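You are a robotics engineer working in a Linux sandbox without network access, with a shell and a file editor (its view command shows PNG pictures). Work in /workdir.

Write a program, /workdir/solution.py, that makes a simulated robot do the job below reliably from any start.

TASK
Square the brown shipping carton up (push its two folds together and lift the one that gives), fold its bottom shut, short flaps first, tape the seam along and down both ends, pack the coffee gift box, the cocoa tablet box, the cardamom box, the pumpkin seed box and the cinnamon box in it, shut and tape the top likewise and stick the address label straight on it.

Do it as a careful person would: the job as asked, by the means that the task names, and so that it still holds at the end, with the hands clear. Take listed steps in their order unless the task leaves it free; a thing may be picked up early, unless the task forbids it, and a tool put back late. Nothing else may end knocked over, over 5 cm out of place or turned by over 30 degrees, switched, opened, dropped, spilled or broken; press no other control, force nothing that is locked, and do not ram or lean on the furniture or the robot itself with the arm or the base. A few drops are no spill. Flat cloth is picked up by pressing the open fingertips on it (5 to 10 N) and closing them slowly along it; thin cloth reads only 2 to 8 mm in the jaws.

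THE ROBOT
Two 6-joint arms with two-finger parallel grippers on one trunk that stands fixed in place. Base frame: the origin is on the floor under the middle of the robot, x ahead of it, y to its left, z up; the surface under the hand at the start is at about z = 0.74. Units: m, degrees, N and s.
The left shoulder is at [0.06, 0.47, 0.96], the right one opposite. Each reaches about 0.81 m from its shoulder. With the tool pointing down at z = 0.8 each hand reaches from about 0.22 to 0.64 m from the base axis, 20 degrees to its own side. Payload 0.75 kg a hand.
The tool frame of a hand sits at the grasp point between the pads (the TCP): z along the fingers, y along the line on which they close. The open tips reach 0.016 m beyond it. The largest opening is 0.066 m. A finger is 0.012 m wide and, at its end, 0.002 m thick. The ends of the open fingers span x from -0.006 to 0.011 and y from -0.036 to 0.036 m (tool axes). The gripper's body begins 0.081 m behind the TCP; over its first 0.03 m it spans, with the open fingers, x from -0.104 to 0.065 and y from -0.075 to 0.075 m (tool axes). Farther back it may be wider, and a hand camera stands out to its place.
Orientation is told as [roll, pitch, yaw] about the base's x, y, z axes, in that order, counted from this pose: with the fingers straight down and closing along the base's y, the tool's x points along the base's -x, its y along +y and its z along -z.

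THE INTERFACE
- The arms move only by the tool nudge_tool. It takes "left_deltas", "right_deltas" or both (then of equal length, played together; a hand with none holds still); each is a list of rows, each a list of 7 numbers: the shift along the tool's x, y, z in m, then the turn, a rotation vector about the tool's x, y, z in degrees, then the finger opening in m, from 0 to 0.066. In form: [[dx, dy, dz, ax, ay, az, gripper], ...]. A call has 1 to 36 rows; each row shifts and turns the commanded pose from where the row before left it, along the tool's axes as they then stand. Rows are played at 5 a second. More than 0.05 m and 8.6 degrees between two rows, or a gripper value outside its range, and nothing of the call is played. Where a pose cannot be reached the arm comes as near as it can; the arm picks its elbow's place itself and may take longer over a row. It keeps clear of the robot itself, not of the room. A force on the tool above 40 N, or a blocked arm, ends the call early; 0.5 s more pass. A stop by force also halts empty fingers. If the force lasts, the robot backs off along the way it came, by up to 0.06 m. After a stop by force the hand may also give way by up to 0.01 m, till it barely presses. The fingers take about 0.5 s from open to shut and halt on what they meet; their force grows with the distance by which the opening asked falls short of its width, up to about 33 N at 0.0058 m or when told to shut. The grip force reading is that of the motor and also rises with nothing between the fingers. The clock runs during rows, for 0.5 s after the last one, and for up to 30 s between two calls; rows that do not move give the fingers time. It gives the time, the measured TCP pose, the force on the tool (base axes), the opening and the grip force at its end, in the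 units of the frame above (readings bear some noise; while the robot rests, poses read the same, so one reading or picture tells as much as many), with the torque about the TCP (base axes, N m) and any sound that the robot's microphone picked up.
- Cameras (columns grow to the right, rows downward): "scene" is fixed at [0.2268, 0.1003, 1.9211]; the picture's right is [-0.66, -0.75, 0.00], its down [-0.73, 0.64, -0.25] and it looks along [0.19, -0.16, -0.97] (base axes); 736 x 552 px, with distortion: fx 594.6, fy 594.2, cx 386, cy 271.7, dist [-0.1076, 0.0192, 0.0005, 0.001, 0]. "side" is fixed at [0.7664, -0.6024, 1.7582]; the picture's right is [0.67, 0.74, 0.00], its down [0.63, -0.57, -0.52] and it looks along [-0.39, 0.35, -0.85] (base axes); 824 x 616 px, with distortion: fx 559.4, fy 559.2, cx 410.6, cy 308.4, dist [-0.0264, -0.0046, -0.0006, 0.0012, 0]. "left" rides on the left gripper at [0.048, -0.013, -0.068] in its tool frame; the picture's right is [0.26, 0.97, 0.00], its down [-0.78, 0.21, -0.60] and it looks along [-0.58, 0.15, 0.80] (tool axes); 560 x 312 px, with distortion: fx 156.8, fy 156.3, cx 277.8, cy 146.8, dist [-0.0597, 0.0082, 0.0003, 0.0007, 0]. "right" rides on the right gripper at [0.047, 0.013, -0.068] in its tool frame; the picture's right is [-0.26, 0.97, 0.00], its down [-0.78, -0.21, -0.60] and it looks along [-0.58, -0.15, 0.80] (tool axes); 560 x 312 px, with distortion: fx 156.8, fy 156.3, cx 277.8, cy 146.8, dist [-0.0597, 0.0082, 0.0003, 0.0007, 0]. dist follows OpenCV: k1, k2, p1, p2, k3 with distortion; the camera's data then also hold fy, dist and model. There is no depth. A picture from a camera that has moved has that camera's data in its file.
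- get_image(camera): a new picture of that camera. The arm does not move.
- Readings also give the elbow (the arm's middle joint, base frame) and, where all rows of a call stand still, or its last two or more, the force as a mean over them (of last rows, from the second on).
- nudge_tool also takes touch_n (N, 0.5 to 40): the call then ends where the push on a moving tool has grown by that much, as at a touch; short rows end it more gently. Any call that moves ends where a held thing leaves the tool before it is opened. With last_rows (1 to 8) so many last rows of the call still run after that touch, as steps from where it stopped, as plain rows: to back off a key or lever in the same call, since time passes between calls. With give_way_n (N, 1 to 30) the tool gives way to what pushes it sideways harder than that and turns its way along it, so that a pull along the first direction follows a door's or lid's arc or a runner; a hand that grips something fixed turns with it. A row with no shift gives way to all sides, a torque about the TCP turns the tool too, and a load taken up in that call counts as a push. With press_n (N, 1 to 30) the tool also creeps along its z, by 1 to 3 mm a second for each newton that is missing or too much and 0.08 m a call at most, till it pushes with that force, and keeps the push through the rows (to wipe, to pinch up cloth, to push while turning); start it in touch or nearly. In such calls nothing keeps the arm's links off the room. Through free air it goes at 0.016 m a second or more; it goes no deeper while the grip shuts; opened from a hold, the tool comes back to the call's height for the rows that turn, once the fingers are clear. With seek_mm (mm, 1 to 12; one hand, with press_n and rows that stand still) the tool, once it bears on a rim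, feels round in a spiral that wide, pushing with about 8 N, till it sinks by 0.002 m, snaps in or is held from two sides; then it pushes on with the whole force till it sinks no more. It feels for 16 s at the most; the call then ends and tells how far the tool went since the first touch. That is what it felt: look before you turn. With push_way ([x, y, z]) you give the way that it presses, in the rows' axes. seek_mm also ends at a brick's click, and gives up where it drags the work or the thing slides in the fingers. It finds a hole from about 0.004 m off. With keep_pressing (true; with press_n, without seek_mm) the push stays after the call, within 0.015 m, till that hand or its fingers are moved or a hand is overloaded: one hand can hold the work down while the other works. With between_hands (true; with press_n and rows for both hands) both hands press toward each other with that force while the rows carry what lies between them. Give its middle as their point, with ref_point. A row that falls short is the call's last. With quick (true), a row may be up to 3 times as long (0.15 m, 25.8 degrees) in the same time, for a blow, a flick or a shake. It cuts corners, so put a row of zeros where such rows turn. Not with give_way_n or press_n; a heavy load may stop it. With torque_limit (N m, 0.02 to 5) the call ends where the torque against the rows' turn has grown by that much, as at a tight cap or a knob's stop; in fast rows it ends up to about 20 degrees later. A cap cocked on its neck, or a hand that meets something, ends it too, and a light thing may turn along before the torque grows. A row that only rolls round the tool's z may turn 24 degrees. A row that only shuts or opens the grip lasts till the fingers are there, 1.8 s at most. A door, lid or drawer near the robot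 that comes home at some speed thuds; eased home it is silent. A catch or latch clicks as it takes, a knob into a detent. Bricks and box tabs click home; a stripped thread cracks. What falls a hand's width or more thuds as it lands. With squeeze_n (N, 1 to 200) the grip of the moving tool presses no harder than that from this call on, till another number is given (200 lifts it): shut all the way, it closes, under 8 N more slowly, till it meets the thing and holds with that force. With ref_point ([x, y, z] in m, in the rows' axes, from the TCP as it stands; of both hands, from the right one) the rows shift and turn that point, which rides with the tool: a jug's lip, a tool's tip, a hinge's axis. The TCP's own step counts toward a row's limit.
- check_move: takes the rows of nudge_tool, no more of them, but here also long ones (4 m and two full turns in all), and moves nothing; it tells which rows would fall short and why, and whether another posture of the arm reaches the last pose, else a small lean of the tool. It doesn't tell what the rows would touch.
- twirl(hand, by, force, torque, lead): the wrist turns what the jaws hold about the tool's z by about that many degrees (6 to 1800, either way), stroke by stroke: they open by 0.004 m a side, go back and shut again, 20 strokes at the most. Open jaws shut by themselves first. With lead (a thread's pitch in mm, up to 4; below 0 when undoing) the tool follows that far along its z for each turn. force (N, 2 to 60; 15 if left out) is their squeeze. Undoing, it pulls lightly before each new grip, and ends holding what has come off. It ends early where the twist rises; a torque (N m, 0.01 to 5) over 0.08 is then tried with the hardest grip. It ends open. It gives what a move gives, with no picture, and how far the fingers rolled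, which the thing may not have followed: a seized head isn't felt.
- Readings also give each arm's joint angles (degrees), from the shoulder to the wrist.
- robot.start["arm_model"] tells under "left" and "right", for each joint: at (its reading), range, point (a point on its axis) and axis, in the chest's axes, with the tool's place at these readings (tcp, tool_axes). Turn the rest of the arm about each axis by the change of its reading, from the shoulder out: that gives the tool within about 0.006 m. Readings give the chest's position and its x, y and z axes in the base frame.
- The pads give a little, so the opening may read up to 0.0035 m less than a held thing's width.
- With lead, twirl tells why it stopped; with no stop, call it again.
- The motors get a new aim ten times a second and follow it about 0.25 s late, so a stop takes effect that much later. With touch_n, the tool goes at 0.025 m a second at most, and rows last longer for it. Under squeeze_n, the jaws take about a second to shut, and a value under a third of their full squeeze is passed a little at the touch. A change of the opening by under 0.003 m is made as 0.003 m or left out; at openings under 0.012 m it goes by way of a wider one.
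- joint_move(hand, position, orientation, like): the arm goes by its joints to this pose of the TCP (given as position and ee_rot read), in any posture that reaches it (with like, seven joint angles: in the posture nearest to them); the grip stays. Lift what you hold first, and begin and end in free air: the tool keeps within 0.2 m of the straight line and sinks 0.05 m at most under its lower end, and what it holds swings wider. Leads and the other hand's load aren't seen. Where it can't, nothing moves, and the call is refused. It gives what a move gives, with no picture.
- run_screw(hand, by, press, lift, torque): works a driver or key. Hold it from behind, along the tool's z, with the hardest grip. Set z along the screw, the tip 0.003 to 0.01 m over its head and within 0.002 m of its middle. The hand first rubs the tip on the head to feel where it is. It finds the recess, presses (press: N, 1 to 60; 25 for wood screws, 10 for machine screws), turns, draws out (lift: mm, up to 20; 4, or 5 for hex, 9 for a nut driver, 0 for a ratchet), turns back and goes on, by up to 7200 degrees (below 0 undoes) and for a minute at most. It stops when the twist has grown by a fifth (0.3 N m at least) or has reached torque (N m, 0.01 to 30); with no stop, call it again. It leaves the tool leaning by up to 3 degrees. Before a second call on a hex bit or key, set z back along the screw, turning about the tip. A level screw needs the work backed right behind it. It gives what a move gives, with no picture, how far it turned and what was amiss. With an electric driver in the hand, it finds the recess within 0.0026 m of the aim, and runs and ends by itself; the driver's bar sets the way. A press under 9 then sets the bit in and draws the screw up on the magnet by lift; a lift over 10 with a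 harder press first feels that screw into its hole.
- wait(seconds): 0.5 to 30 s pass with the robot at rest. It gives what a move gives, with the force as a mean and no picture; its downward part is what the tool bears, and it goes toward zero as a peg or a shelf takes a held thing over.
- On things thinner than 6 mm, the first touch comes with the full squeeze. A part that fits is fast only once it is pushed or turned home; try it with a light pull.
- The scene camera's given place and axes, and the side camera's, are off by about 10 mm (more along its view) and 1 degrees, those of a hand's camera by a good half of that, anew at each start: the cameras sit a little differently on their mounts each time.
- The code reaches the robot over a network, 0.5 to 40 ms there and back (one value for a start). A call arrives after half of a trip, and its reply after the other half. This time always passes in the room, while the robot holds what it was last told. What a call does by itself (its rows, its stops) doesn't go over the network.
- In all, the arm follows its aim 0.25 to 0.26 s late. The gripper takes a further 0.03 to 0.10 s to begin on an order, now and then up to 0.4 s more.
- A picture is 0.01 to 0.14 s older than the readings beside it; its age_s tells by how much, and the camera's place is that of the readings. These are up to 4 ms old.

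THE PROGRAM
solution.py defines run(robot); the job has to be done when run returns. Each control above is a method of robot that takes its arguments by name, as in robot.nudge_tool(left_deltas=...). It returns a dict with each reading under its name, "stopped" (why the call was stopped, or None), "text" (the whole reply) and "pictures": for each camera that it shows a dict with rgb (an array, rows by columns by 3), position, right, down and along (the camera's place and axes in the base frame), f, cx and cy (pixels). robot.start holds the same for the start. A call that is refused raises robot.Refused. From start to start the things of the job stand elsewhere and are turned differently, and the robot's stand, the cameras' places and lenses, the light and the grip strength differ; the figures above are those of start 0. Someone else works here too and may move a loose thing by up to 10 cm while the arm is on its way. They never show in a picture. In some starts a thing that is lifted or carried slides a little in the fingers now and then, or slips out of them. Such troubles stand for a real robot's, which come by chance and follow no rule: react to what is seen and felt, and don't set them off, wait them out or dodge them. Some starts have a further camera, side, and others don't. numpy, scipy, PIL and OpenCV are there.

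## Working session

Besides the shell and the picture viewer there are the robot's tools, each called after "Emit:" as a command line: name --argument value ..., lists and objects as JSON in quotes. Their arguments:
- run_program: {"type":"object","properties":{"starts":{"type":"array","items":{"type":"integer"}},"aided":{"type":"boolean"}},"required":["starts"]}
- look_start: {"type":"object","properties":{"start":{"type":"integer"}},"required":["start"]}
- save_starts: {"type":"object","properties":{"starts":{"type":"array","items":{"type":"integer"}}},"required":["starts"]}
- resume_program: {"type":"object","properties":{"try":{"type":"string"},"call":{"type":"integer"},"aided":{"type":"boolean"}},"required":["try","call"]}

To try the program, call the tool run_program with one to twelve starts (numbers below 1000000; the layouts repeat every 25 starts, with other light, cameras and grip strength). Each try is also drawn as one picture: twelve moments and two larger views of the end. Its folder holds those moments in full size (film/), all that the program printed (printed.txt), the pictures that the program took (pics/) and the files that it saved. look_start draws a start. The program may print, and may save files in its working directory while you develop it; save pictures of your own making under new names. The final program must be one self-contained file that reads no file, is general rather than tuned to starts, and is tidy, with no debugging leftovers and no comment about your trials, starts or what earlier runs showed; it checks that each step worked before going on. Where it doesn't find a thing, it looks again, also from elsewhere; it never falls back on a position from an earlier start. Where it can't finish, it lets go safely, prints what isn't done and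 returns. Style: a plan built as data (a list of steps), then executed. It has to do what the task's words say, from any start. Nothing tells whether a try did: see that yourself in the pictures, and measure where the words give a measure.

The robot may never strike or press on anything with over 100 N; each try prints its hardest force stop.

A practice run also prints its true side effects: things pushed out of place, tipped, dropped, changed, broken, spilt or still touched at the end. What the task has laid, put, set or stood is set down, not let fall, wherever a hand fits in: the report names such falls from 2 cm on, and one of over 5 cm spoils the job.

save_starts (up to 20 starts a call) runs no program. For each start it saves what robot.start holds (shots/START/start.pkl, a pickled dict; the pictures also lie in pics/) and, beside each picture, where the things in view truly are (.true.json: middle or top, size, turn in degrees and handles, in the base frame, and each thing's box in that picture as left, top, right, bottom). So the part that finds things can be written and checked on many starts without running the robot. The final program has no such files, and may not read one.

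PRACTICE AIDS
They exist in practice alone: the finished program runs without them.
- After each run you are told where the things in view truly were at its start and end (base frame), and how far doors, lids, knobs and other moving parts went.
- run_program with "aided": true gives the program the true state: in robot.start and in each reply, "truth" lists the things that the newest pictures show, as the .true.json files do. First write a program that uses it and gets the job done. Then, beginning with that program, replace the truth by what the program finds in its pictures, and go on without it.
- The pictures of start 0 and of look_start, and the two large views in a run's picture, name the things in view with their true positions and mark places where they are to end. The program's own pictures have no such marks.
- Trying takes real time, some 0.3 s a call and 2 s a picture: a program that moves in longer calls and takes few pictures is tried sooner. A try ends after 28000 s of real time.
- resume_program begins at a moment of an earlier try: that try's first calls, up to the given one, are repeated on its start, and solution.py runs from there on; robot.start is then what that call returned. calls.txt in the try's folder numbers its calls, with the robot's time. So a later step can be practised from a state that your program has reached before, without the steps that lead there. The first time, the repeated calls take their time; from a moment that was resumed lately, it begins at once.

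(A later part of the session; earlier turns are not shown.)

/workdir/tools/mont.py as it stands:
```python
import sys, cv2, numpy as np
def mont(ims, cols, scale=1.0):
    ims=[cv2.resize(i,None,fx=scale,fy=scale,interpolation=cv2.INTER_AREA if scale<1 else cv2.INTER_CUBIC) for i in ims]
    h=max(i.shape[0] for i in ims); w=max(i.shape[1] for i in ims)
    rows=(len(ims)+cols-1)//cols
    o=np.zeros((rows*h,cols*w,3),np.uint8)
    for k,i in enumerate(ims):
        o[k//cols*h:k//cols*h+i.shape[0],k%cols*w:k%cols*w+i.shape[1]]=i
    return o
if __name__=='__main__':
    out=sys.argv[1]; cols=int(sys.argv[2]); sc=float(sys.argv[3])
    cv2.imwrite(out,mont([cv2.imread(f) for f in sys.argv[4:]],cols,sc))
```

```bash
cd /workdir; python3 - <<'EOF'
import json,pickle,numpy as np,glob
for s in range(25):
    T={}
    for ss in (s,s+25):
      for f in glob.glob(f'shots/{ss}/pics/*.true.json'):
        for t in json.load(open(f))['things']: T[t['name']]=t
    if s in(1,2):
        for n in ['brown shipping carton','red tape gun','label feeder','address label','brown shipping carton front top flap','brown shipping carton left top flap']:
            print(T.get(n))
    def g(n):
        t=T.get(n)
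        if not t: return '-'
        c=t.get('centre',t.get('top'))
        return '%.3f,%.3f,%d'%(c[0],c[1],t.get('yaw',0))
    print(s,g('brown shipping carton'),'|',g('red tape gun'),'|',g('label feeder'),g('address label'),'|',g('brown shipping carton back wall'),g('brown shipping carton left wall'))
EOF
```

```text
0 0.470,-0.035,-90 | - | - 0.580,0.210,-90 | 0.470,-0.205,0 0.470,0.000,0
{'name': 'brown shipping carton', 'centre': [0.441, 0.017, 0.742], 'size': [0.24, 0.101, 0.004], 'yaw': -90.0, 'tilt': 0, 'foot_top_z': [0.74, 0.743], 'box': [99, -10, 221, 92]}
None
None
{'name': 'address label', 'centre': [0.705, 0.259, 0.815], 'size': [0.076, 0.114, 0.0], 'yaw': -93.0, 'tilt': 0, 'foot_top_z': [0.814, 0.816], 'box': [258, 193, 292, 216]}
{'name': 'brown shipping carton front top flap', 'centre': [0.535, 0.016, 0.742], 'handles': [[0.569, 0.016, 0.742]], 'moves': 'turns', 'axis': [-0.01, -1.0, 0.0], 'pivot': [0.491, 0.016, 0.742], 'now': 0.0, 'shut_open': [90.0, 0.0]}
{'name': 'brown shipping carton left top flap', 'centre': [0.531, 0.051, 0.749], 'handles': [[0.566, 0.051, 0.749]], 'moves': 'turns', 'axis': [0.01, 1.0, -0.03], 'pivot': [0.488, 0.051, 0.749], 'now': 0.0, 'shut_open': [90.0, 0.0], 'box': [208, 123, 247, 153]}
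1 0.441,0.017,-90 | - | - 0.705,0.259,-93 | 0.440,-0.153,0 0.441,0.052,0
{'name': 'brown shipping carton', 'centre': [0.366, 0.089, 0.742], 'size': [0.24, 0.101, 0.004], 'yaw': -73.0, 'tilt': 0, 'foot_top_z': [0.74, 0.743], 'box': [217, -26, 233, 43]}
None
{'name': 'label feeder', 'centre': [0.575, 0.387, 0.777], 'size': [0.12, 0.118, 0.075], 'yaw': -71.0, 'tilt': 0, 'foot_top_z': [0.74, 0.815], 'box': [257, 127, 312, 180]}
{'name': 'address label', 'centre': [0.55, 0.378, 0.815], 'size': [0.076, 0.114, 0.0], 'yaw': -71.0, 'tilt': 0, 'foot_top_z': [0.814, 0.816], 'box': [265, 131, 303, 172]}
{'name': 'brown shipping carton front top flap', 'centre': [0.456, 0.117, 0.742], 'handles': [[0.489, 0.127, 0.742]], 'moves': 'turns', 'axis': [0.3, -0.95, 0.0], 'pivot': [0.415, 0.104, 0.742], 'now': 0.0, 'shut_open': [90.0, 0.0], 'box': [174, 82, 255, 117]}
{'name': 'brown shipping carton left top flap', 'centre': [0.442, 0.149, 0.749], 'handles': [[0.475, 0.159, 0.749]], 'moves': 'turns', 'axis': [-0.3, 0.95, -0.03], 'pivot': [0.4, 0.136, 0.749], 'now': 0.0, 'shut_open': [90.0, 0.0], 'box': [140, 40, 236, 92]}
2 0.366,0.089,-73 | - | 0.575,0.387,-71 0.550,0.378,-71 | 0.417,-0.074,0 0.356,0.122,0
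3 - | - | - 0.580,0.260,-90 | 0.470,-0.155,0 0.470,0.050,0
4 - | - | 0.624,0.345,-110 0.600,0.354,-110 | 0.436,-0.039,0 0.353,0.148,0
5 0.498,0.154,-87 | 0.529,-0.228,5 | 0.656,0.410,-90 0.630,0.410,-90 | 0.506,-0.016,0 0.497,0.189,0
6 - | - | 0.662,0.310,-62 0.639,0.298,-62 | 0.414,-0.139,0 0.395,0.065,0
7 - | - | - 0.630,0.210,-90 | 0.520,-0.205,0 0.520,0.000,0
8 - | - | - 0.647,0.285,-72 | 0.462,-0.114,0 0.463,0.091,0
9 - | 0.517,-0.340,1 | - 0.582,0.353,-72 | 0.507,-0.132,0 0.494,0.072,0
10 - | - | - 0.580,0.260,-90 | 0.470,-0.155,0 0.470,0.050,0
11 0.347,0.177,-88 | 0.458,-0.190,0 | 0.646,0.388,-88 0.620,0.387,-88 | 0.354,0.008,0 0.346,0.212,0
12 0.470,0.165,-90 | 0.479,-0.228,5 | - 0.580,0.410,-90 | 0.470,-0.005,0 0.470,0.200,0
13 - | - | 0.525,0.219,-98 0.499,0.223,-98 | 0.375,-0.190,0 0.441,0.004,0
14 - | - | 0.606,0.310,-90 0.580,0.310,-90 | 0.470,-0.105,0 0.470,0.100,0
15 0.470,0.115,-90 | - | 0.606,0.360,-90 0.580,0.360,-90 | 0.470,-0.055,0 0.470,0.150,0
16 - | - | - 0.625,0.279,-125 | 0.421,-0.163,0 0.364,0.034,0
17 0.490,0.042,-94 | - | - 0.627,0.302,-119 | 0.479,-0.127,0 0.493,0.077,0
18 0.470,0.065,-90 | - | 0.606,0.310,-90 0.580,0.310,-90 | 0.470,-0.105,0 0.470,0.100,0
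19 0.475,0.089,-85 | - | 0.682,0.279,-91 0.656,0.280,-91 | 0.491,-0.080,0 0.471,0.124,0
20 - | 0.479,-0.278,5 | - 0.580,0.360,-90 | 0.470,-0.055,0 -
21 0.470,0.165,-90 | - | 0.606,0.410,-90 0.580,0.410,-90 | 0.470,-0.005,0 0.470,0.200,0
22 - | - | 0.594,0.373,-81 0.568,0.369,-81 | 0.475,-0.030,0 -
23 - | - | - 0.580,0.260,-90 | 0.470,-0.155,0 0.470,0.050,0
24 0.470,0.165,-90 | 0.479,-0.228,5 | 0.606,0.410,-90 0.580,0.410,-90 | 0.470,-0.005,0 0.470,0.200,0
```

```bash
cd /workdir; cat > solution.py <<'EOF'
import numpy as np, os, time
def run(robot):
    print(os.getcwd(), os.listdir('.'), os.path.exists('/workdir/tools'))
    print([m for m in dir(robot) if not m.startswith('_')])
    print([t for t in robot.start['truth']][:3] if isinstance(robot.start['truth'],list) else robot.start['truth'])
    r=robot.nudge_tool(right_deltas=[[0,0,0,0,0,0,0.066]]*2)
    print(r.keys()); print(r['text']); print(r['pictures'].keys())
    for i in range(3):
        r=robot.nudge_tool(right_deltas=[[0,-0.04,0,0,0,0,0.066]]*2)
        print(r['time_s'],r['right_position'],r['right_ee_rot'],r['right_contact_force'],r['stopped'], r['pictures'].keys())
    for i in range(6):
        r=robot.nudge_tool(right_deltas=[[0,0,0.002,0,0,0,0.066]])
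        print(r['time_s'],r['right_position'],r['right_ee_rot'],r['right_contact_force'],r['stopped'])
    for i in range(6):
        r=robot.nudge_tool(right_deltas=[[0,0,-0.002,0,0,0,0.066]])
        print(r['time_s'],r['right_position'],r['right_ee_rot'],r['right_contact_force'],r['stopped'])
    r=robot.check_move(right_deltas=[[0,0.6,0,0,0,0,0.066]])
    print(r)
    r=robot.get_image(camera='right')
    print(r.keys(), r['text'])
    r=robot.wait(seconds=1)
    print(r.keys(), r['text'])
EOF
```

```text
(no output)
```

Emit:
run_program --starts '[0]' --aided true

```text
start 0: the program ran to its end; ended at 14 s after 19 calls; force stops 0; side effects: none; picture: runs/003_start0/film.png
truly, at the start (base frame, m): coffee gift box middle [0.403, 0.417, 0.76], turned -174.0 degrees; brown shipping carton inside top [0.425, -0.035, 0.828], turned -90.0 degrees; cocoa tablet box middle [0.345, 0.258, 0.758], turned -48.0 degrees; cardamom box middle [0.481, 0.371, 0.755], turned 174.0 degrees; pumpkin seed box middle [0.378, -0.599, 0.756], turned -132.0 degrees; cinnamon box middle [0.569, -0.592, 0.754], turned 11.0 degrees; address label middle [0.58, 0.21, 0.815], turned -90.0 degrees; brown shipping carton back bottom flap middle [0.376, -0.205, 0.752], turned to 0.0 degrees (shut 90.0, open 0.0); brown shipping carton left bottom flap middle [0.38, 0.0, 0.749], turned to 0.0 degrees (shut 90.0, open 0.0); brown shipping carton right bottom flap middle [0.38, -0.24, 0.745], turned to -0.0 degrees (shut 90.0, open 0.0); brown shipping carton back wall middle [0.47, -0.205, 0.752], turned to 178.0 degrees (shut 90.0, open 0.0); brown shipping carton right wall middle [0.47, -0.24, 0.745], turned to 2.0 degrees (shut 90.0, open 0.0); brown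 shipping carton front bottom flap middle [0.376, -0.035, 0.742], turned to 0.0 degrees (shut 90.0, open 0.0); brown shipping carton left wall middle [0.47, 0.0, 0.749], turned to 2.0 degrees (shut 90.0, open 0.0); brown shipping carton back top flap middle [0.564, -0.205, 0.752], turned to 0.0 degrees (shut 90.0, open 0.0); brown shipping carton right top flap middle [0.56, -0.24, 0.745], turned to -0.0 degrees (shut 90.0, open 0.0)
truly, at the end (base frame, m): coffee gift box middle [0.403, 0.417, 0.76], turned -174.0 degrees; brown shipping carton inside top [0.425, -0.035, 0.828], turned -90.0 degrees; cocoa tablet box middle [0.345, 0.258, 0.758], turned -48.0 degrees; cardamom box middle [0.481, 0.371, 0.755], turned 174.0 degrees; pumpkin seed box middle [0.378, -0.599, 0.756], turned -132.0 degrees; cinnamon box middle [0.569, -0.592, 0.754], turned 11.0 degrees; address label middle [0.58, 0.21, 0.815], turned -90.0 degrees; brown shipping carton left bottom flap middle [0.38, 0.0, 0.749], turned to 0.0 degrees (shut 90.0, open 0.0); red tape gun middle [0.479, -0.428, 0.769], turned 5.0 degrees; brown shipping carton front bottom flap middle [0.376, -0.035, 0.742], turned to 0.0 degrees (shut 90.0, open 0.0); brown shipping carton left wall middle [0.47, 0.0, 0.749], turned to 2.0 degrees (shut 90.0, open 0.0); brown shipping carton right bottom flap middle [0.38, -0.24, 0.745], turned to -0.0 degrees (shut 90.0, open 0.0); brown shipping carton right wall middle [0.47, -0.24, 0.745], turned to 2.0 degrees (shut 90.0, open 0.0); brown shipping carton back bottom flap middle [0.376, -0.205, 0.752], turned to 0.0 degrees (shut 90.0, open 0.0); brown shipping carton left top flap middle [0.56, 0.0, 0.749], turned to 0.0 degrees (shut 90.0, open 0.0); label feeder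 middle [0.606, 0.21, 0.777], turned -90.0 degrees
truly, parts that move: brown shipping carton back bottom flap turns from 90 (shut) to 0 (open) degrees: 0 at the start, 0 to 0 on the way, 0 at the end; brown shipping carton left bottom flap turns from 90 (shut) to 0 (open) degrees: 0 at the start, 0 to 0 on the way, 0 at the end; brown shipping carton right bottom flap turns from 90 (shut) to 0 (open) degrees: -0 at the start, -0 to -0 on the way, -0 at the end; brown shipping carton back wall turns from 90 (shut) to 0 (open) degrees: 178 at the start, 178 to 178 on the way, 178 at the end; brown shipping carton right wall turns from 90 (shut) to 0 (open) degrees: 2 at the start, 2 to 2 on the way, 2 at the end; brown shipping carton front bottom flap turns from 90 (shut) to 0 (open) degrees: 0 at the start, 0 to 0 on the way, 0 at the end; brown shipping carton left wall turns from 90 (shut) to 0 (open) degrees: 2 at the start, 2 to 2 on the way, 2 at the end; brown shipping carton back top flap turns from 90 (shut) to 0 (open) degrees: 0 at the start, 0 to 0 on the way, 0 at the end
me': 'brown shipping carton left wall', 'centre': [0.47, 0.0, 0.749], 'moves': 'turns', 'axis': [-1.0, 0.0, 0.0], 'pivot': [0.47, -0.085, 0.75], 'now': 2.0, 'shut_open': [90.0, 0.0]}, {'name': 'brown shipping carton right bottom flap', 'centre': [0.38, -0.24, 0.745], 'handles': [[0.345, -0.213, 0.744]], 'moves': 'turns', 'axis': [0.0, 1.0, -0.03], 'pivot': [0.423, -0.24, 0.745], 'now': -0.0, 'shut_open': [90.0, 0.0]}, {'name': 'brown shipping carton right wall', 'centre': [0.47, -0.24, 0.745], 'moves': 'turns', 'axis': [-1.0, 0.0, 0.0], 'pivot': [0.47, -0.155, 0.743], 'now': 2.0, 'shut_open': [90.0, 0.0]}, {'name': 'brown shipping carton back bottom flap', 'centre': [0.376, -0.205, 0.752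], 'handles': [[0.341, -0.244, 0.752]], 'moves': 'turns', 'axis': [0.0, -1.0, 0.0], 'pivot': [0.419, -0.205, 0.752], 'now': 0.0, 'shut_open': [90.0, 0.0]}, {'name': 'brown shipping carton left top flap', 'centre': [0.56, 0.0, 0.749], 'handles': [[0.595, 0.0, 0.749]], 'moves': 'turns', 'axis': [0.0, 1.0, -0.03], 'pivot': [0.517, 0.0, 0.749], 'now': 0.0, 'shut_open': [90.0, 0.0]}, {'name': 'label feeder', 'centre': [0.606, 0.21, 0.777], 'size': [0.12, 0.118, 0.075], 'yaw': -90.0, 'tilt': 0, 'foot_top_z': [0.74, 0.815]}], 'pictures': {}}
dict_keys(['stopped', 'text', 'taken', 'truth', 'pictures']) taken
dict_keys(['stopped', 'text', 'time_s', 'left_position', 'left_ee_rot', 'left_contact_force', 'left_mean force', 'left_ft_torque', 'left_finger_gap', 'left_grip_force', 'left_joint angles', 'left_elbow', 'right_position', 'right_ee_rot', 'right_contact_force', 'right_mean force', 'right_ft_torque', 'right_finger_gap', 'right_grip_force', 'right_joint angles', 'right_elbow', 'chest position', 'chest axes', 'truth', 'pictures']) time_s: 14.1
left_position: [0.334, 0.1177, 0.997]
left_ee_rot: [0.8, 0.2, -0.1]
left_contact_force: [1.1, -0.6, 0.7]
left_mean force: [1.01, -1.2, 0.87]
left_ft_torque: [0.1, 0.12, 0.02]
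left_finger_gap: 0.0661
left_grip_force: 0.1
left_joint angles: [52.2, 18.2, 0.0, 77.4, -0.3, 85.1, 52.1]
left_elbow: [0.1521, 0.3509, 1.2261]
right_position: [0.3713, -0.4335, 1.0192]
right_ee_rot: [0.0, 1.6, 0.1]
right_contact_force: [-0.6, -0.1, -4.1]
right_mean force: [-0.99, 0.08, -6.09]
right_ft_torque: [0.0, -0.16, 0.03]
right_finger_gap: 0.0661
right_grip_force: 0.0
right_joint angles: [6.6, -7.0, 0.0, 105.8, 0.2, 82.9, 6.5]
right_elbow: [0.0831, -0.4669, 1.2651]
chest position: [-0.0, -0.0, 0.9599]
chest axes: [[1.0, 0.0, 0.0], [0.0, 1.0, 0.0], [0.0, 0.0, 1.0]]
```

```bash
cd /workdir; ls; ls -R tries | head -50
```

```text
pics
runs
shots
solution.py
start0
tmp
toolsls: cannot access 'tries': No such file or directory
```

```bash
cd /workdir; ls -R runs | head -40; cut -c1-330 runs/003_start0/printed.txt | head -60; head -5 runs/003_start0/calls.txt | cut -c1-300
```

```text
runs:
003_start0

runs/003_start0:
calls.txt
film
film.png
pics
printed.txt
solution.py

runs/003_start0/film:
00_0s.png
01_0s.png
02_5s.png
03_5s.png
04_5s.png
05_5s.png
06_10s.png
07_10s.png
08_10s.png
09_10s.png
10_14s.png
11_14s.png

runs/003_start0/pics:
000_left.json
000_left.png
000_right.json
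000_right.png
000_scene.json
000_scene.png
000_side.json
000_side.png
020_right.json
020_right.png
/workdir/runs/003_start0 ['.link', 'solution.py', 'printed.txt', 'pics'] True
['Refused', 'start']
[{'name': 'coffee gift box', 'centre': [0.403, 0.417, 0.76], 'size': [0.054, 0.1, 0.04], 'yaw': -174.0, 'tilt': 0, 'foot_top_z': [0.74, 0.78]}, {'name': 'brown shipping carton inside', 'top': [0.425, -0.035, 0.828], 'size': [0.228, 0.158], 'yaw': -90.0}, {'name': 'cocoa tablet box', 'centre': [0.345, 0.258, 0.758], 'size': [0.05
dict_keys(['stopped', 'text', 'time_s', 'left_position', 'left_ee_rot', 'left_contact_force', 'left_mean force', 'left_ft_torque', 'left_finger_gap', 'left_grip_force', 'left_joint angles', 'left_elbow', 'right_position', 'right_ee_rot', 'right_contact_force', 'right_mean force', 'right_ft_torque', 'right_finger_gap', 'right_gri
time_s: 1.0
left_position: [0.3346, 0.1177, 0.9977]
left_ee_rot: [0.7, 0.2, -0.1]
left_contact_force: [2.4, -3.1, 3.2]
left_mean force: [2.22, -2.43, 2.19]
left_ft_torque: [0.2, 0.23, -0.02]
left_finger_gap: 0.0661
left_grip_force: 0.1
left_joint angles: [52.2, 18.3, 0.0, 77.2, -0.2, 85.3, 52.1]
left_elbow: [0.1521, 0.3509, 1.2261]
right_position: [0.3712, -0.1927, 1.0247]
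right_ee_rot: [-0.5, 0.6, 0.2]
right_contact_force: [-1.7, -1.1, -1.2]
right_mean force: [-1.43, -1.1, -1.24]
right_ft_torque: [0.14, -0.21, 0.01]
right_finger_gap: 0.0661
right_grip_force: 0.0
right_joint angles: [41.7, 11.9, 0.0, 81.4, 0.0, 87.5, 41.5]
right_elbow: [0.1499, -0.3899, 1.2411]
right joints allow a turn about the tool's z of: [130.0, -210.0]
chest position: [-0.0, -0.0, 0.9599]
chest axes: [[1.0, 0.0, 0.0], [0.0, 1.0, 0.0], [0.0, 0.0, 1.0]]
dict_keys([])
1.9 [0.3706, -0.2695, 1.0217] [-0.7, 1.2, 0.1] [9.3, 5.6, 3.6] None dict_keys([])
2.8 [0.3735, -0.3512, 1.0231] [-0.4, 1.2, 0.1] [9.9, 3.5, 3.3] None dict_keys([])
3.8 [0.3742, -0.4307, 1.0228] [0.0, 1.2, 0.2] [10.5, 1.4, 3.5] None dict_keys([])
4.5 [0.3739, -0.4319, 1.0216] [0.0, 1.2, 0.0] [10.7, 2.3, 4.0] None
5.2 [0.374, -0.4323, 1.02] [0.0, 1.1, 0.0] [9.5, 1.4, 4.2] None
5.9 [0.3736, -0.4325, 1.0186] [0.0, 1.2, 0.0] [10.2, 1.7, 4.9] None
6.7 [0.373, -0.4326, 1.0157] [0.0, 1.2, 0.0] [9.5, 1.7, 3.4] None
7.4 [0.3737, -0.4326, 1.0151] [0.0, 0.9, 0.0] [8.0, 1.3, 4.1] None
8.1 [0.3728, -0.4326, 1.0133] [0.0, 1.0, 0.0] [8.3, 1.0, 3.7] None
8.8 [0.3728, -0.4331, 1.0132] [0.0, 1.0, 0.1] [6.6, 1.6, 0.1] None
9.6 [0.3724, -0.4332, 1.0133] [0.0, 1.2, 0.0] [3.7, 0.4, -3.1] None
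10.3 [0.3711, -0.4335, 1.0135] [0.0, 1.5, 0.1] [-1.8, 0.0, -6.0] None
11.0 [0.371, -0.4333, 1.0157] [0.0, 1.6, 0.1] [-2.3, -0.3, -6.4] None
11.8 [0.3711, -0.4331, 1.0175] [0.0, 1.7, 0.1] [-1.2, 0.5, -6.5] None
12.5 [0.3708, -0.4335, 1.0186] [-0.1, 1.8, 0.1] [-0.2, 0.9, -6.5] None
{'stopped': None, 'text': 'right hand would fall short: row 1 (row 1: the arm is stretched; short by 0.192 m and 0.0 degrees; no clear posture reaches the last pose from here)', 'right hand would fall short': 'row 1 (row 1: the arm is stretched; short by 0.192 m and 0.0 degrees; no clear posture reaches the last pose from here)'
dict_keys(['stopped', 'text', 'taken', 'truth', 'pictures']) taken
dict_keys(['stopped', 'text', 'time_s', 'left_position', 'left_ee_rot', 'left_contact_force', 'left_mean force', 'left_ft_torque', 'left_finger_gap', 'left_grip_force', 'left_joint angles', 'left_elbow', 'right_position', 'right_ee_rot', 'right_contact_force', 'right_mean force', 'right_ft_torque', 'right_finger_gap', 'right_gri
left_position: [0.334, 0.1177, 0.997]
left_ee_rot: [0.8, 0.2, -0.1]
left_contact_force: [1.1, -0.6, 0.7]
left_mean force: [1.01, -1.2, 0.87]
left_ft_torque: [0.1, 0.12, 0.02]
left_finger_gap: 0.0661
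left_grip_force: 0.1
left_joint angles: [52.2, 18.2, 0.0, 77.4, -0.3, 85.1, 52.1]
left_elbow: [0.1521, 0.3509, 1.2261]
right_position: [0.3713, -0.4335, 1.0192]
right_ee_rot: [0.0, 1.6, 0.1]
right_contact_force: [-0.6, -0.1, -4.1]
right_mean force: [-0.99, 0.08, -6.09]
right_ft_torque: [0.0, -0.16, 0.03]
right_finger_gap: 0.0661
1 1.0 s nudge_tool
2 1.9 s nudge_tool
3 2.8 s nudge_tool
4 3.8 s nudge_tool
5 4.5 s nudge_tool
```

View /workdir/runs/003_start0/film.png

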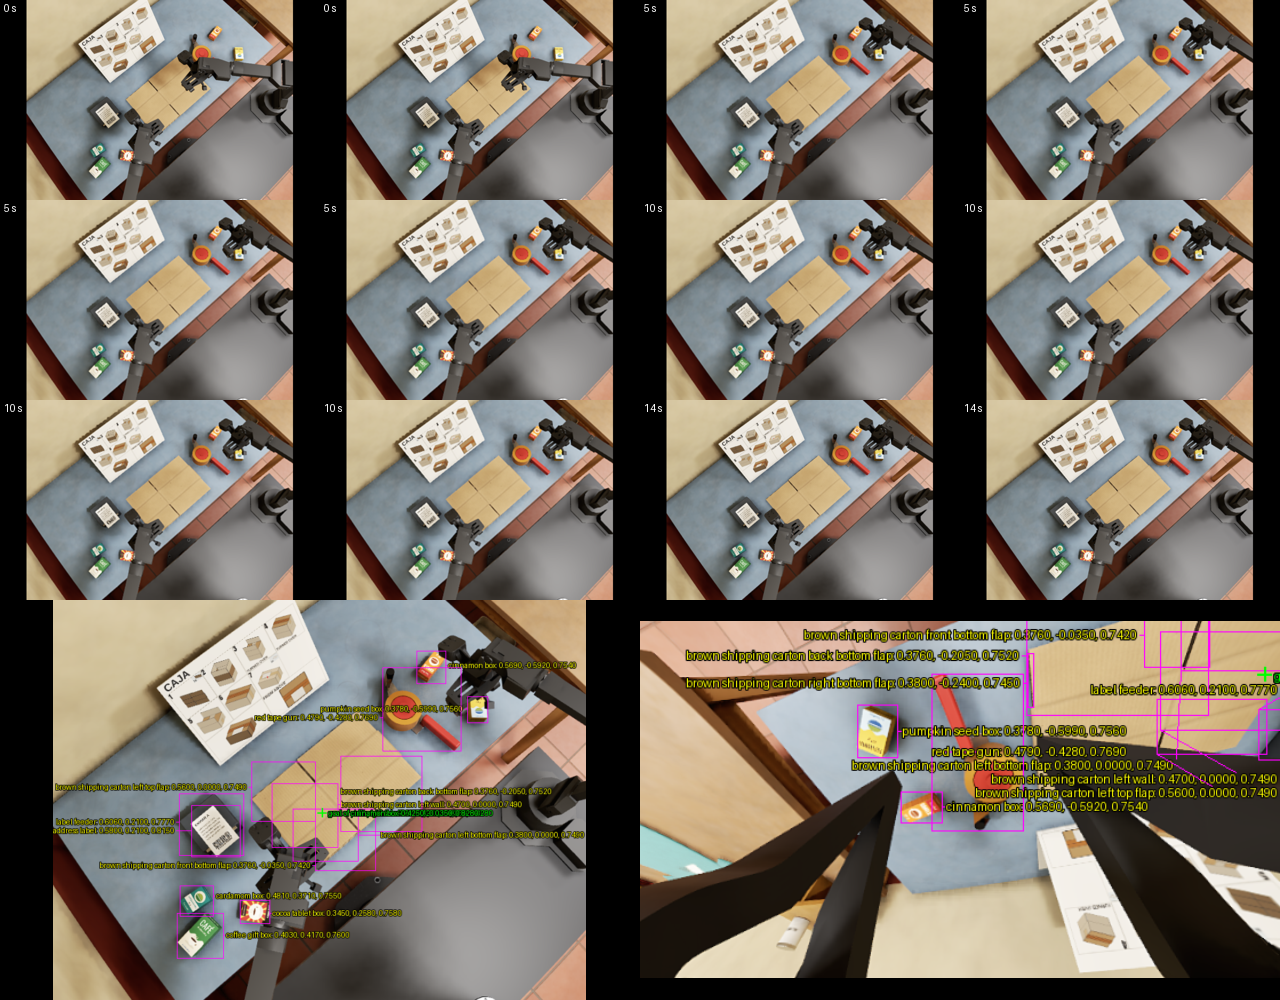

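```bash
cd /workdir; python3 -c "
import cv2
for f in ['film.png','film/00_0s.png']: print(cv2.imread('runs/003_start0/'+f).shape)"; grep -o "{'name': 'red tape gun[^}]*}" runs/003_start0/printed.txt | head -2; cat runs/003_start0/pics/020_right.json; cat runs/003_start0/calls.txt | tail -5
```

```text
(1000, 1280, 3)
(400, 640, 3)
{'name': 'red tape gun', 'centre': [0.479, -0.428, 0.769], 'size': [0.307, 0.125, 0.058], 'yaw': 5.0, 'tilt': 0, 'foot_top_z': [0.74, 0.798], 'handles': [[0.387, -0.453, 0.769]]}
{"position": [0.326, -0.4208, 1.0877], "right": [0.2556, 0.9667, -0.0085], "down": [0.7933, -0.2047, 0.5734], "along": [0.5526, -0.1533, -0.8192], "f": 156.8, "cx": 277.8, "cy": 146.8, "fy": 156.3, "dist": [-0.0597, 0.0082, 0.0003, 0.0007, 0], "model": "radial", "age_s": 0.031}15 11.8 s nudge_tool
16 12.5 s nudge_tool
17 12.5 s check_move
18 12.5 s get_image
19 14.1 s wait
```

```bash
mkdir -p /workdir/dev; cd /workdir; cat > dev/core0.py <<'EOF'
"""exploration helpers"""
import numpy as np, cv2, pickle, os, json
from scipy.spatial.transform import Rotation as Rot
np.set_printoptions(precision=4,suppress=True,linewidth=200)
def V(*a): return np.array(a,float)
def unit(v): v=np.asarray(v,float); return v/np.linalg.norm(v)
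def Rx(a): return Rot.from_euler('x',a,degrees=True).as_matrix()
def Ry(a): return Rot.from_euler('y',a,degrees=True).as_matrix()
def Rz(a): return Rot.from_euler('z',a,degrees=True).as_matrix()
DOWN=np.diag([-1.,1,-1])
def rpy2R(r): return Rot.from_euler('xyz',r,degrees=True).as_matrix()@DOWN
def R2rpy(R): return Rot.from_matrix(R@DOWN.T).as_euler('xyz',degrees=True)
def rv(R): return Rot.from_matrix(R).as_rotvec(degrees=True)
def vr(v): return Rot.from_rotvec(v,degrees=True).as_matrix()
def aim(z,y=None,x=None):
    z=unit(z)
    if y is not None:
        y=unit(np.asarray(y,float)-z*(z@y)); return np.c_[np.cross(y,z),y,z]
    x=unit(np.asarray(x,float)-z*(z@x)); return np.c_[x,np.cross(z,x),z]
SG={'left':-1,'right':1}
SH={'left':V(.06,.47,.96),'right':V(.06,-.47,.96)}
LO=V(-175,-104,2,-175,-105,-175); HI=V(175,70,178,175,126,175)
def fk(side,q):
    s=SG[side]; A=Rz(s*q[0]); F=A@Ry(q[1]+q[2]); R=F@Rz(s*q[3])@Ry(q[4])@Rz(s*q[5])
    e=SH[side]+A@Ry(q[1])@V(.06,0,.3); w=e+.3*F[:,2]
    return w+.1997*R[:,2],R
def wrap(a): return (a+180)%360-180
def ik(side,p,R,near=None):
    s=SG[side]; w=p-.1997*R[:,2]-SH[side]
    h=np.degrees(np.arctan2(w[1],w[0])); r=np.hypot(w[0],w[1]); d=np.linalg.norm(w)
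    a=np.hypot(.06,.3); c=(d*d-a*a-.09)/(2*a*.3)
    if abs(c)>1: return None
    e=np.degrees(np.arccos(c)); u=np.degrees(np.arctan2(r,w[2])-np.arctan2(.3*np.sin(np.radians(e)),a+.3*c))
    q2=u-11.31; q3=e+11.31
    M=(Rz(h)@Ry(q2+q3)).T@R
    b=np.degrees(np.arccos(np.clip(M[2,2],-1,1))); q4=np.degrees(np.arctan2(M[1,2],M[0,2])); q6=np.degrees(np.arctan2(M[2,1],-M[2,0]))
    S=[V(s*h,q2,q3,s*q4,b,s*q6),V(s*h,q2,q3,wrap(s*q4+180),-b,wrap(s*q6+180))]
    if near is None: near=V(0,0,0,0,90,0)
    return min(S,key=lambda q:np.abs(q-near)[3:].sum())
def ok(q,m=2): return q is not None and (q>LO+m).all() and (q<HI-m).all()
class Rig:
    def __init__(s,robot,state=None):
        s.robot=robot; s.n=0; s.pic=0; s.logf=open('log.txt','a'); s.r=None; s.truth={}
        s.take(robot.start)
        if state: s.cmd=state['cmd']; s.n=state['n']; s.mem=state.get('mem',{})
        else:
            s.cmd={k:[s.p(k),s.R(k),0.066] for k in SG}; s.mem={}
    def take(s,r):
        if 'left_position' in r: s.r=r
        if 'truth' in r:
            s.truth={t['name'].replace('brown shipping ',''):t for t in r['truth']}
    def log(s,*a): print(*a,file=s.logf,flush=True)
    def p(s,k): return V(*s.r[k+'_position'])
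    def R(s,k): return rpy2R(s.r[k+'_ee_rot'])
    def q(s,k): return np.delete(V(*s.r[k+'_joint angles']),2)
    def F(s,k): return V(*s.r[k+'_contact_force'])
    def gap(s,k): return s.r[k+'_finger_gap']
    def call(s,name,**kw):
        s.n+=1
        r=getattr(s.robot,name)(**kw); s.take(r)
        if r.get('stopped'): s.log('STOP',s.n,r['stopped'])
        for l in r['text'].split('\n'):
            if 'sound' in l or 'heard' in l: s.log('SND',s.n,l)
        return r
    def mark(s,name):
        pickle.dump({'cmd':s.cmd,'n':s.n,'mem':s.mem},open('state_%s.pkl'%name,'wb')); s.log('MARK',name,'call',s.n)
    def show(s,tag='',sides=('left','right')):
        for k in sides:
            s.log(tag,s.n,k[0],'p',s.p(k).round(3),'e',((s.p(k)-s.cmd[k][0])*1000).round(0),'er',rv(s.R(k)@s.cmd[k][1].T).round(1),'F',s.F(k).round(0),'gap',s.gap(k),'q',s.q(k).round(0))
    def angles(s,tag=''):
        s.log(tag,' '.join('%s=%.0f'%(''.join(w[0] for w in n.split()[1:]),t['now']) for n,t in sorted(s.truth.items()) if 'now' in t), [(n,t['centre'],t['yaw'],t['tilt']) for n,t in s.truth.items() if n in('carton','red tape gun')])
    def snap(s,cam,tag):
        r=s.call('get_image',camera=cam); P=r['pictures'][cam]
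        s.pic+=1; nm='im%02d_%s_%s'%(s.pic,tag,cam)
        cv2.imwrite(nm+'.png',P['rgb'][:,:,::-1]); pickle.dump((P,s.truth,{k:v for k,v in s.r.items() if k not in('pictures','truth')}),open(nm+'.pkl','wb'))
        return P
    def rows(s,k,path):
        out=[]; p,R,g=s.cmd[k]
        for P,Q,G in path:
            out.append([*(R.T@(P-p)),*rv(R.T@Q),float(np.clip(G,0,0.066))]); p,R=P,Q
        return [[float(x) for x in r] for r in out]
    def play(s,paths,**kw):
        n=len(next(iter(paths.values())))
        for i in range(0,n,36):
            a={k+'_deltas':s.rows(k,v[i:i+36]) for k,v in paths.items()}
            r=s.call('nudge_tool',**a,**kw)
            for k,v in paths.items(): s.cmd[k]=list(v[i:i+36][-1])
            if r['stopped']:
                for k in paths: s.cmd[k]=[s.p(k),s.R(k),s.cmd[k][2]]
                return r
        return r
    def go(s,left=None,right=None,v=0.03,w=7,hold=0,joint=False,**kw):
        """targets: (p,R,g) or list of them; None keeps that part"""
        T={k:(t if isinstance(t,list) else [t]) for k,t in(('left',left),('right',right)) if t is not None}
        paths={k:[] for k in T}; cur={k:list(s.cmd[k]) for k in T}; qq={k:s.q(k) for k in T}
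        for j in range(max(len(t) for t in T.values())):
            seg={}
            for k,t in T.items():
                a=cur[k]; b=list(t[min(j,len(t)-1)])+[None]*3
                b=[a[i] if b[i] is None else b[i] for i in range(3)]; seg[k]=(a,b); cur[k]=b
            n=max(max(int(np.ceil(np.linalg.norm(b[0]-a[0])/v)),int(np.ceil(np.linalg.norm(rv(a[1].T@b[1]))/w)),1) for a,b in seg.values())
            if joint:
                Q={}
                for k,(a,b) in seg.items():
                    qa=ik(k,a[0],a[1],qq[k]); qb=ik(k,b[0],b[1]); 
                    if not ok(qb): raise RuntimeError('unreach %s %s %s'%(k,b[0],qb))
                    Q[k]=(qa,qb); qq[k]=qb
                    P=[fk(k,qa+(qb-qa)*u) for u in np.linspace(0,1,21)]
                    n=max(n,int(20*max(max(np.linalg.norm(x[0]-y[0])/v,np.linalg.norm(rv(x[1].T@y[1]))/w) for x,y in zip(P,P[1:])))+1)
            for k,(a,b) in seg.items():
                for u in np.arange(1,n+1)/n:
                    if joint: paths[k].append((*fk(k,Q[k][0]+(Q[k][1]-Q[k][0])*u),b[2]))
                    else:
                        paths[k].append((a[0]+(b[0]-a[0])*u,a[1]@vr(rv(a[1].T@b[1])*u),b[2]))
                        q=ik(k,*paths[k][-1][:2],qq[k])
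                        if not ok(q,0): raise RuntimeError('unreach %s %s %s'%(k,paths[k][-1][0],q))
                        qq[k]=q
        for k in paths: paths[k]+=[paths[k][-1]]*hold
        return s.play(paths,**kw)
def project(P,X):
    X=np.atleast_2d(X); M=np.array([P['right'],P['down'],P['along']]); c=(X-P['position'])@M.T
    x,y=c[:,0]/c[:,2],c[:,1]/c[:,2]; k1,k2,p1,p2,k3=P['dist']; r2=x*x+y*y; f=1+k1*r2+k2*r2*r2+k3*r2**3
    return np.c_[P['f']*(x*f+2*p1*x*y+p2*(r2+2*x*x))+P['cx'],P['fy']*(y*f+p1*(r2+2*y*y)+2*p2*x*y)+P['cy']]
def rays(P,uv):
    K=np.array([[P['f'],0,P['cx']],[0,P['fy'],P['cy']],[0,0,1]])
    n=cv2.undistortPointsIter(np.asarray(uv,float).reshape(-1,1,2),K,np.asarray(P['dist'],float),None,None,(3,50,1e-9)).reshape(-1,2)
    return np.c_[n,np.ones(len(n))]@np.array([P['right'],P['down'],P['along']])
def onz(P,uv,z):
    d=rays(P,uv); return P['position']+d*((z-P['position'][2])/d[:,2])[:,None]
def campose(side,c,target,up=(0,0,1),roll=0):
    """tool pose that puts the hand camera at c looking at target"""
    s=SG[side]; C=np.c_[unit([-.26*s,.97,0]),unit([-.78,-.21*s,-.6]),unit([-.58,-.15*s,.8])]
    u,_,vt=np.linalg.svd(C); C=u@vt
    a=unit(V(*target)-V(*c)); d=unit(V(*up)-a*(a@V(*up))); W=np.c_[np.cross(d,a),d,a]@Rz(roll)
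    R=W@C.T; return V(*c)-R@V(.047,.013*s,-.068),R
EOF
cat > solution.py <<'EOF'
import sys; sys.path.insert(0,'/workdir/dev')
from core0 import *
def run(robot):
    g=Rig(robot)
    for k in SG: g.log(k,fk(k,g.q(k))[0]-g.p(k), ik(k,g.p(k),g.R(k)))
    g.go(right=(V(.35,-.45,1.0),DOWN),left=(V(.3,.4,1.0),DOWN))
    g.snap('scene','a'); g.snap('side','a')
    for i,(p,R) in enumerate([(V(.5,-.43,.87),DOWN),(V(.6,-.44,.84),DOWN),(V(.62,-.43,.83),Rz(0)@Ry(-20)@DOWN),(V(.58,-.40,.82),Rz(90)@Ry(-20)@DOWN),(V(.58,-.46,.82),Rz(-90)@Ry(-20)@DOWN)]):
        try:
            g.go(right=(g.cmd['right'][0]*V(1,1,0)+V(0,0,.92),None))
            g.go(right=(p*V(1,1,0)+V(0,0,.92),R),joint=True); g.go(right=(p,R),hold=1); g.show('g',['right']); g.snap('right','gun%d'%i)
        except RuntimeError as e: g.log(e)
    for i,(p,R) in enumerate([(V(.48,.21,.87),DOWN),(V(.49,.21,.80),Ry(-35)@DOWN),(V(.53,.27,.85),Rz(-70)@Ry(-30)@DOWN)]):
        try:
            g.go(left=(g.cmd['left'][0]*V(1,1,0)+V(0,0,.92),None))
            g.go(left=(p*V(1,1,0)+V(0,0,.92),R),joint=True); g.go(left=(p,R),hold=1); g.show('g',['left']); g.snap('left','lab%d'%i)
        except RuntimeError as e: g.log(e)
EOF
cat > tools/last.sh <<'EOF'
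#!/bin/bash
ls -d /workdir/runs/*/ | sort -V | tail -1
EOF
chmod +x tools/last.sh
```

```text
(no output)
```

Emit:
run_program --starts '[0]' --aided true

```text
start 0: the program ran to its end; ended at 45 s after 35 calls; force stops 0; side effects: none; picture: runs/004_start0/film.png
truly, at the start (base frame, m): coffee gift box middle [0.403, 0.417, 0.76], turned -174.0 degrees; brown shipping carton inside top [0.425, -0.035, 0.828], turned -90.0 degrees; cocoa tablet box middle [0.345, 0.258, 0.758], turned -48.0 degrees; cardamom box middle [0.481, 0.371, 0.755], turned 174.0 degrees; pumpkin seed box middle [0.378, -0.599, 0.756], turned -132.0 degrees; cinnamon box middle [0.569, -0.592, 0.754], turned 11.0 degrees; address label middle [0.58, 0.21, 0.815], turned -90.0 degrees; brown shipping carton back bottom flap middle [0.376, -0.205, 0.752], turned to 0.0 degrees (shut 90.0, open 0.0); brown shipping carton left bottom flap middle [0.38, 0.0, 0.749], turned to 0.0 degrees (shut 90.0, open 0.0); brown shipping carton right bottom flap middle [0.38, -0.24, 0.745], turned to -0.0 degrees (shut 90.0, open 0.0); brown shipping carton back wall middle [0.47, -0.205, 0.752], turned to 178.0 degrees (shut 90.0, open 0.0); brown shipping carton right wall middle [0.47, -0.24, 0.745], turned to 2.0 degrees (shut 90.0, open 0.0); brown shipping carton front bottom flap middle [0.376, -0.035, 0.742], turned to 0.0 degrees (shut 90.0, open 0.0); brown shipping carton left wall middle [0.47, 0.0, 0.749], turned to 2.0 degrees (shut 90.0, open 0.0); brown shipping carton back top flap middle [0.564, -0.205, 0.752], turned to 0.0 degrees (shut 90.0, open 0.0); brown shipping carton right top flap middle [0.56, -0.24, 0.745], turned to -0.0 degrees (shut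 90.0, open 0.0)
truly, at the end (base frame, m): brown shipping carton middle [0.47, -0.035, 0.742], turned -90.0 degrees; coffee gift box middle [0.403, 0.417, 0.76], turned -174.0 degrees; brown shipping carton inside top [0.425, -0.035, 0.828], turned -90.0 degrees; cocoa tablet box middle [0.345, 0.258, 0.758], turned -48.0 degrees; cardamom box middle [0.481, 0.371, 0.755], turned 174.0 degrees; pumpkin seed box middle [0.378, -0.599, 0.756], turned -132.0 degrees; cinnamon box middle [0.569, -0.592, 0.754], turned 11.0 degrees; address label middle [0.58, 0.21, 0.815], turned -90.0 degrees; red tape gun middle [0.479, -0.428, 0.769], turned 5.0 degrees; label feeder middle [0.606, 0.21, 0.777], turned -90.0 degrees; brown shipping carton right top flap middle [0.56, -0.24, 0.745], turned to -0.0 degrees (shut 90.0, open 0.0); brown shipping carton right wall middle [0.47, -0.24, 0.745], turned to 2.0 degrees (shut 90.0, open 0.0); brown shipping carton back top flap middle [0.564, -0.205, 0.752], turned to 0.0 degrees (shut 90.0, open 0.0); brown shipping carton back wall middle [0.47, -0.205, 0.752], turned to 178.0 degrees (shut 90.0, open 0.0); brown shipping carton left top flap middle [0.56, 0.0, 0.749], turned to 0.0 degrees (shut 90.0, open 0.0); brown shipping carton left wall middle [0.47, 0.0, 0.749], turned to 2.0 degrees (shut 90.0, open 0.0)
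truly, parts that move: brown shipping carton back bottom flap turns from 90 (shut) to 0 (open) degrees: 0 at the start, 0 to 0 on the way, 0 at the end; brown shipping carton left bottom flap turns from 90 (shut) to 0 (open) degrees: 0 at the start, 0 to 0 on the way, 0 at the end; brown shipping carton right bottom flap turns from 90 (shut) to 0 (open) degrees: -0 at the start, -0 to -0 on the way, -0 at the end; brown shipping carton back wall turns from 90 (shut) to 0 (open) degrees: 178 at the start, 178 to 178 on the way, 178 at the end; brown shipping carton right wall turns from 90 (shut) to 0 (open) degrees: 2 at the start, 2 to 2 on the way, 2 at the end; brown shipping carton front bottom flap turns from 90 (shut) to 0 (open) degrees: 0 at the start, 0 to 0 on the way, 0 at the end; brown shipping carton left wall turns from 90 (shut) to 0 (open) degrees: 2 at the start, 2 to 2 on the way, 2 at the end; brown shipping carton back top flap turns from 90 (shut) to 0 (open) degrees: 0 at the start, 0 to 0 on the way, 0 at the end
```

```bash
cd $(/workdir/tools/last.sh); pwd; cat log.txt; python3 /workdir/tools/mont.py /workdir/tmp/m.png 2 1.5 im*_right.png im*_left.png
```

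```text
/workdir/runs/004_start0
left [-0.0001 -0.0005 -0.0002] [52.1713 18.1746 77.3408 -0.0535 85.2037 52.0741]
right [ 0.0003  0.0002 -0.0005] [41.7248 11.7651 81.4984 -0.0429 87.4423 41.5248]
g 6 r p [ 0.502 -0.429  0.876] e [2. 1. 5.] er [ 0.7 -0.5  0.1] F [ 4. -1.  4.] gap 0.0661 q [ 5. 24. 94.  1. 62.  4.]
g 10 r p [ 0.603 -0.437  0.844] e [3. 3. 4.] er [ 0.7 -0.4 -0.1] F [4. 1. 4.] gap 0.0661 q [ 3. 45. 61.  1. 73.  3.]
g 14 r p [ 0.621 -0.428  0.835] e [1. 2. 5.] er [ 0.8 -0.2 -0.2] F [4. 0. 4.] gap 0.0661 q [ 5. 37. 81. -1. 42.  6.]
g 18 r p [ 0.582 -0.398  0.825] e [2. 2. 5.] er [ 0.7 -0.5 -0.1] F [ 5. -0.  4.] gap 0.0661 q [  0.  43.  72.  23.  66. -99.]
g 22 r p [ 0.581 -0.456  0.824] e [1. 4. 4.] er [ 1.  -0.4  0.1] F [5. 0. 3.] gap 0.0661 q [  9.  44.  70. -20.  70. 106.]
g 26 l p [0.481 0.208 0.876] e [ 1. -2.  6.] er [-0.7 -0.4  0.1] F [ 2. -1.  3.] gap 0.0661 q [32. 33. 78.  0. 69. 32.]
g 30 l p [0.493 0.208 0.807] e [ 3. -3.  7.] er [-0.8 -0.5  0.2] F [ 0. -1.  3.] gap 0.0661 q [ 39.  31. 106. -58.  25.  89.]
g 34 l p [0.532 0.268 0.859] e [ 2. -2.  9.] er [-0.7 -0.4 -0. ] F [ 1. -0.  4.] gap 0.0661 q [ 14.  29.  94.  37.  45. -80.]
```

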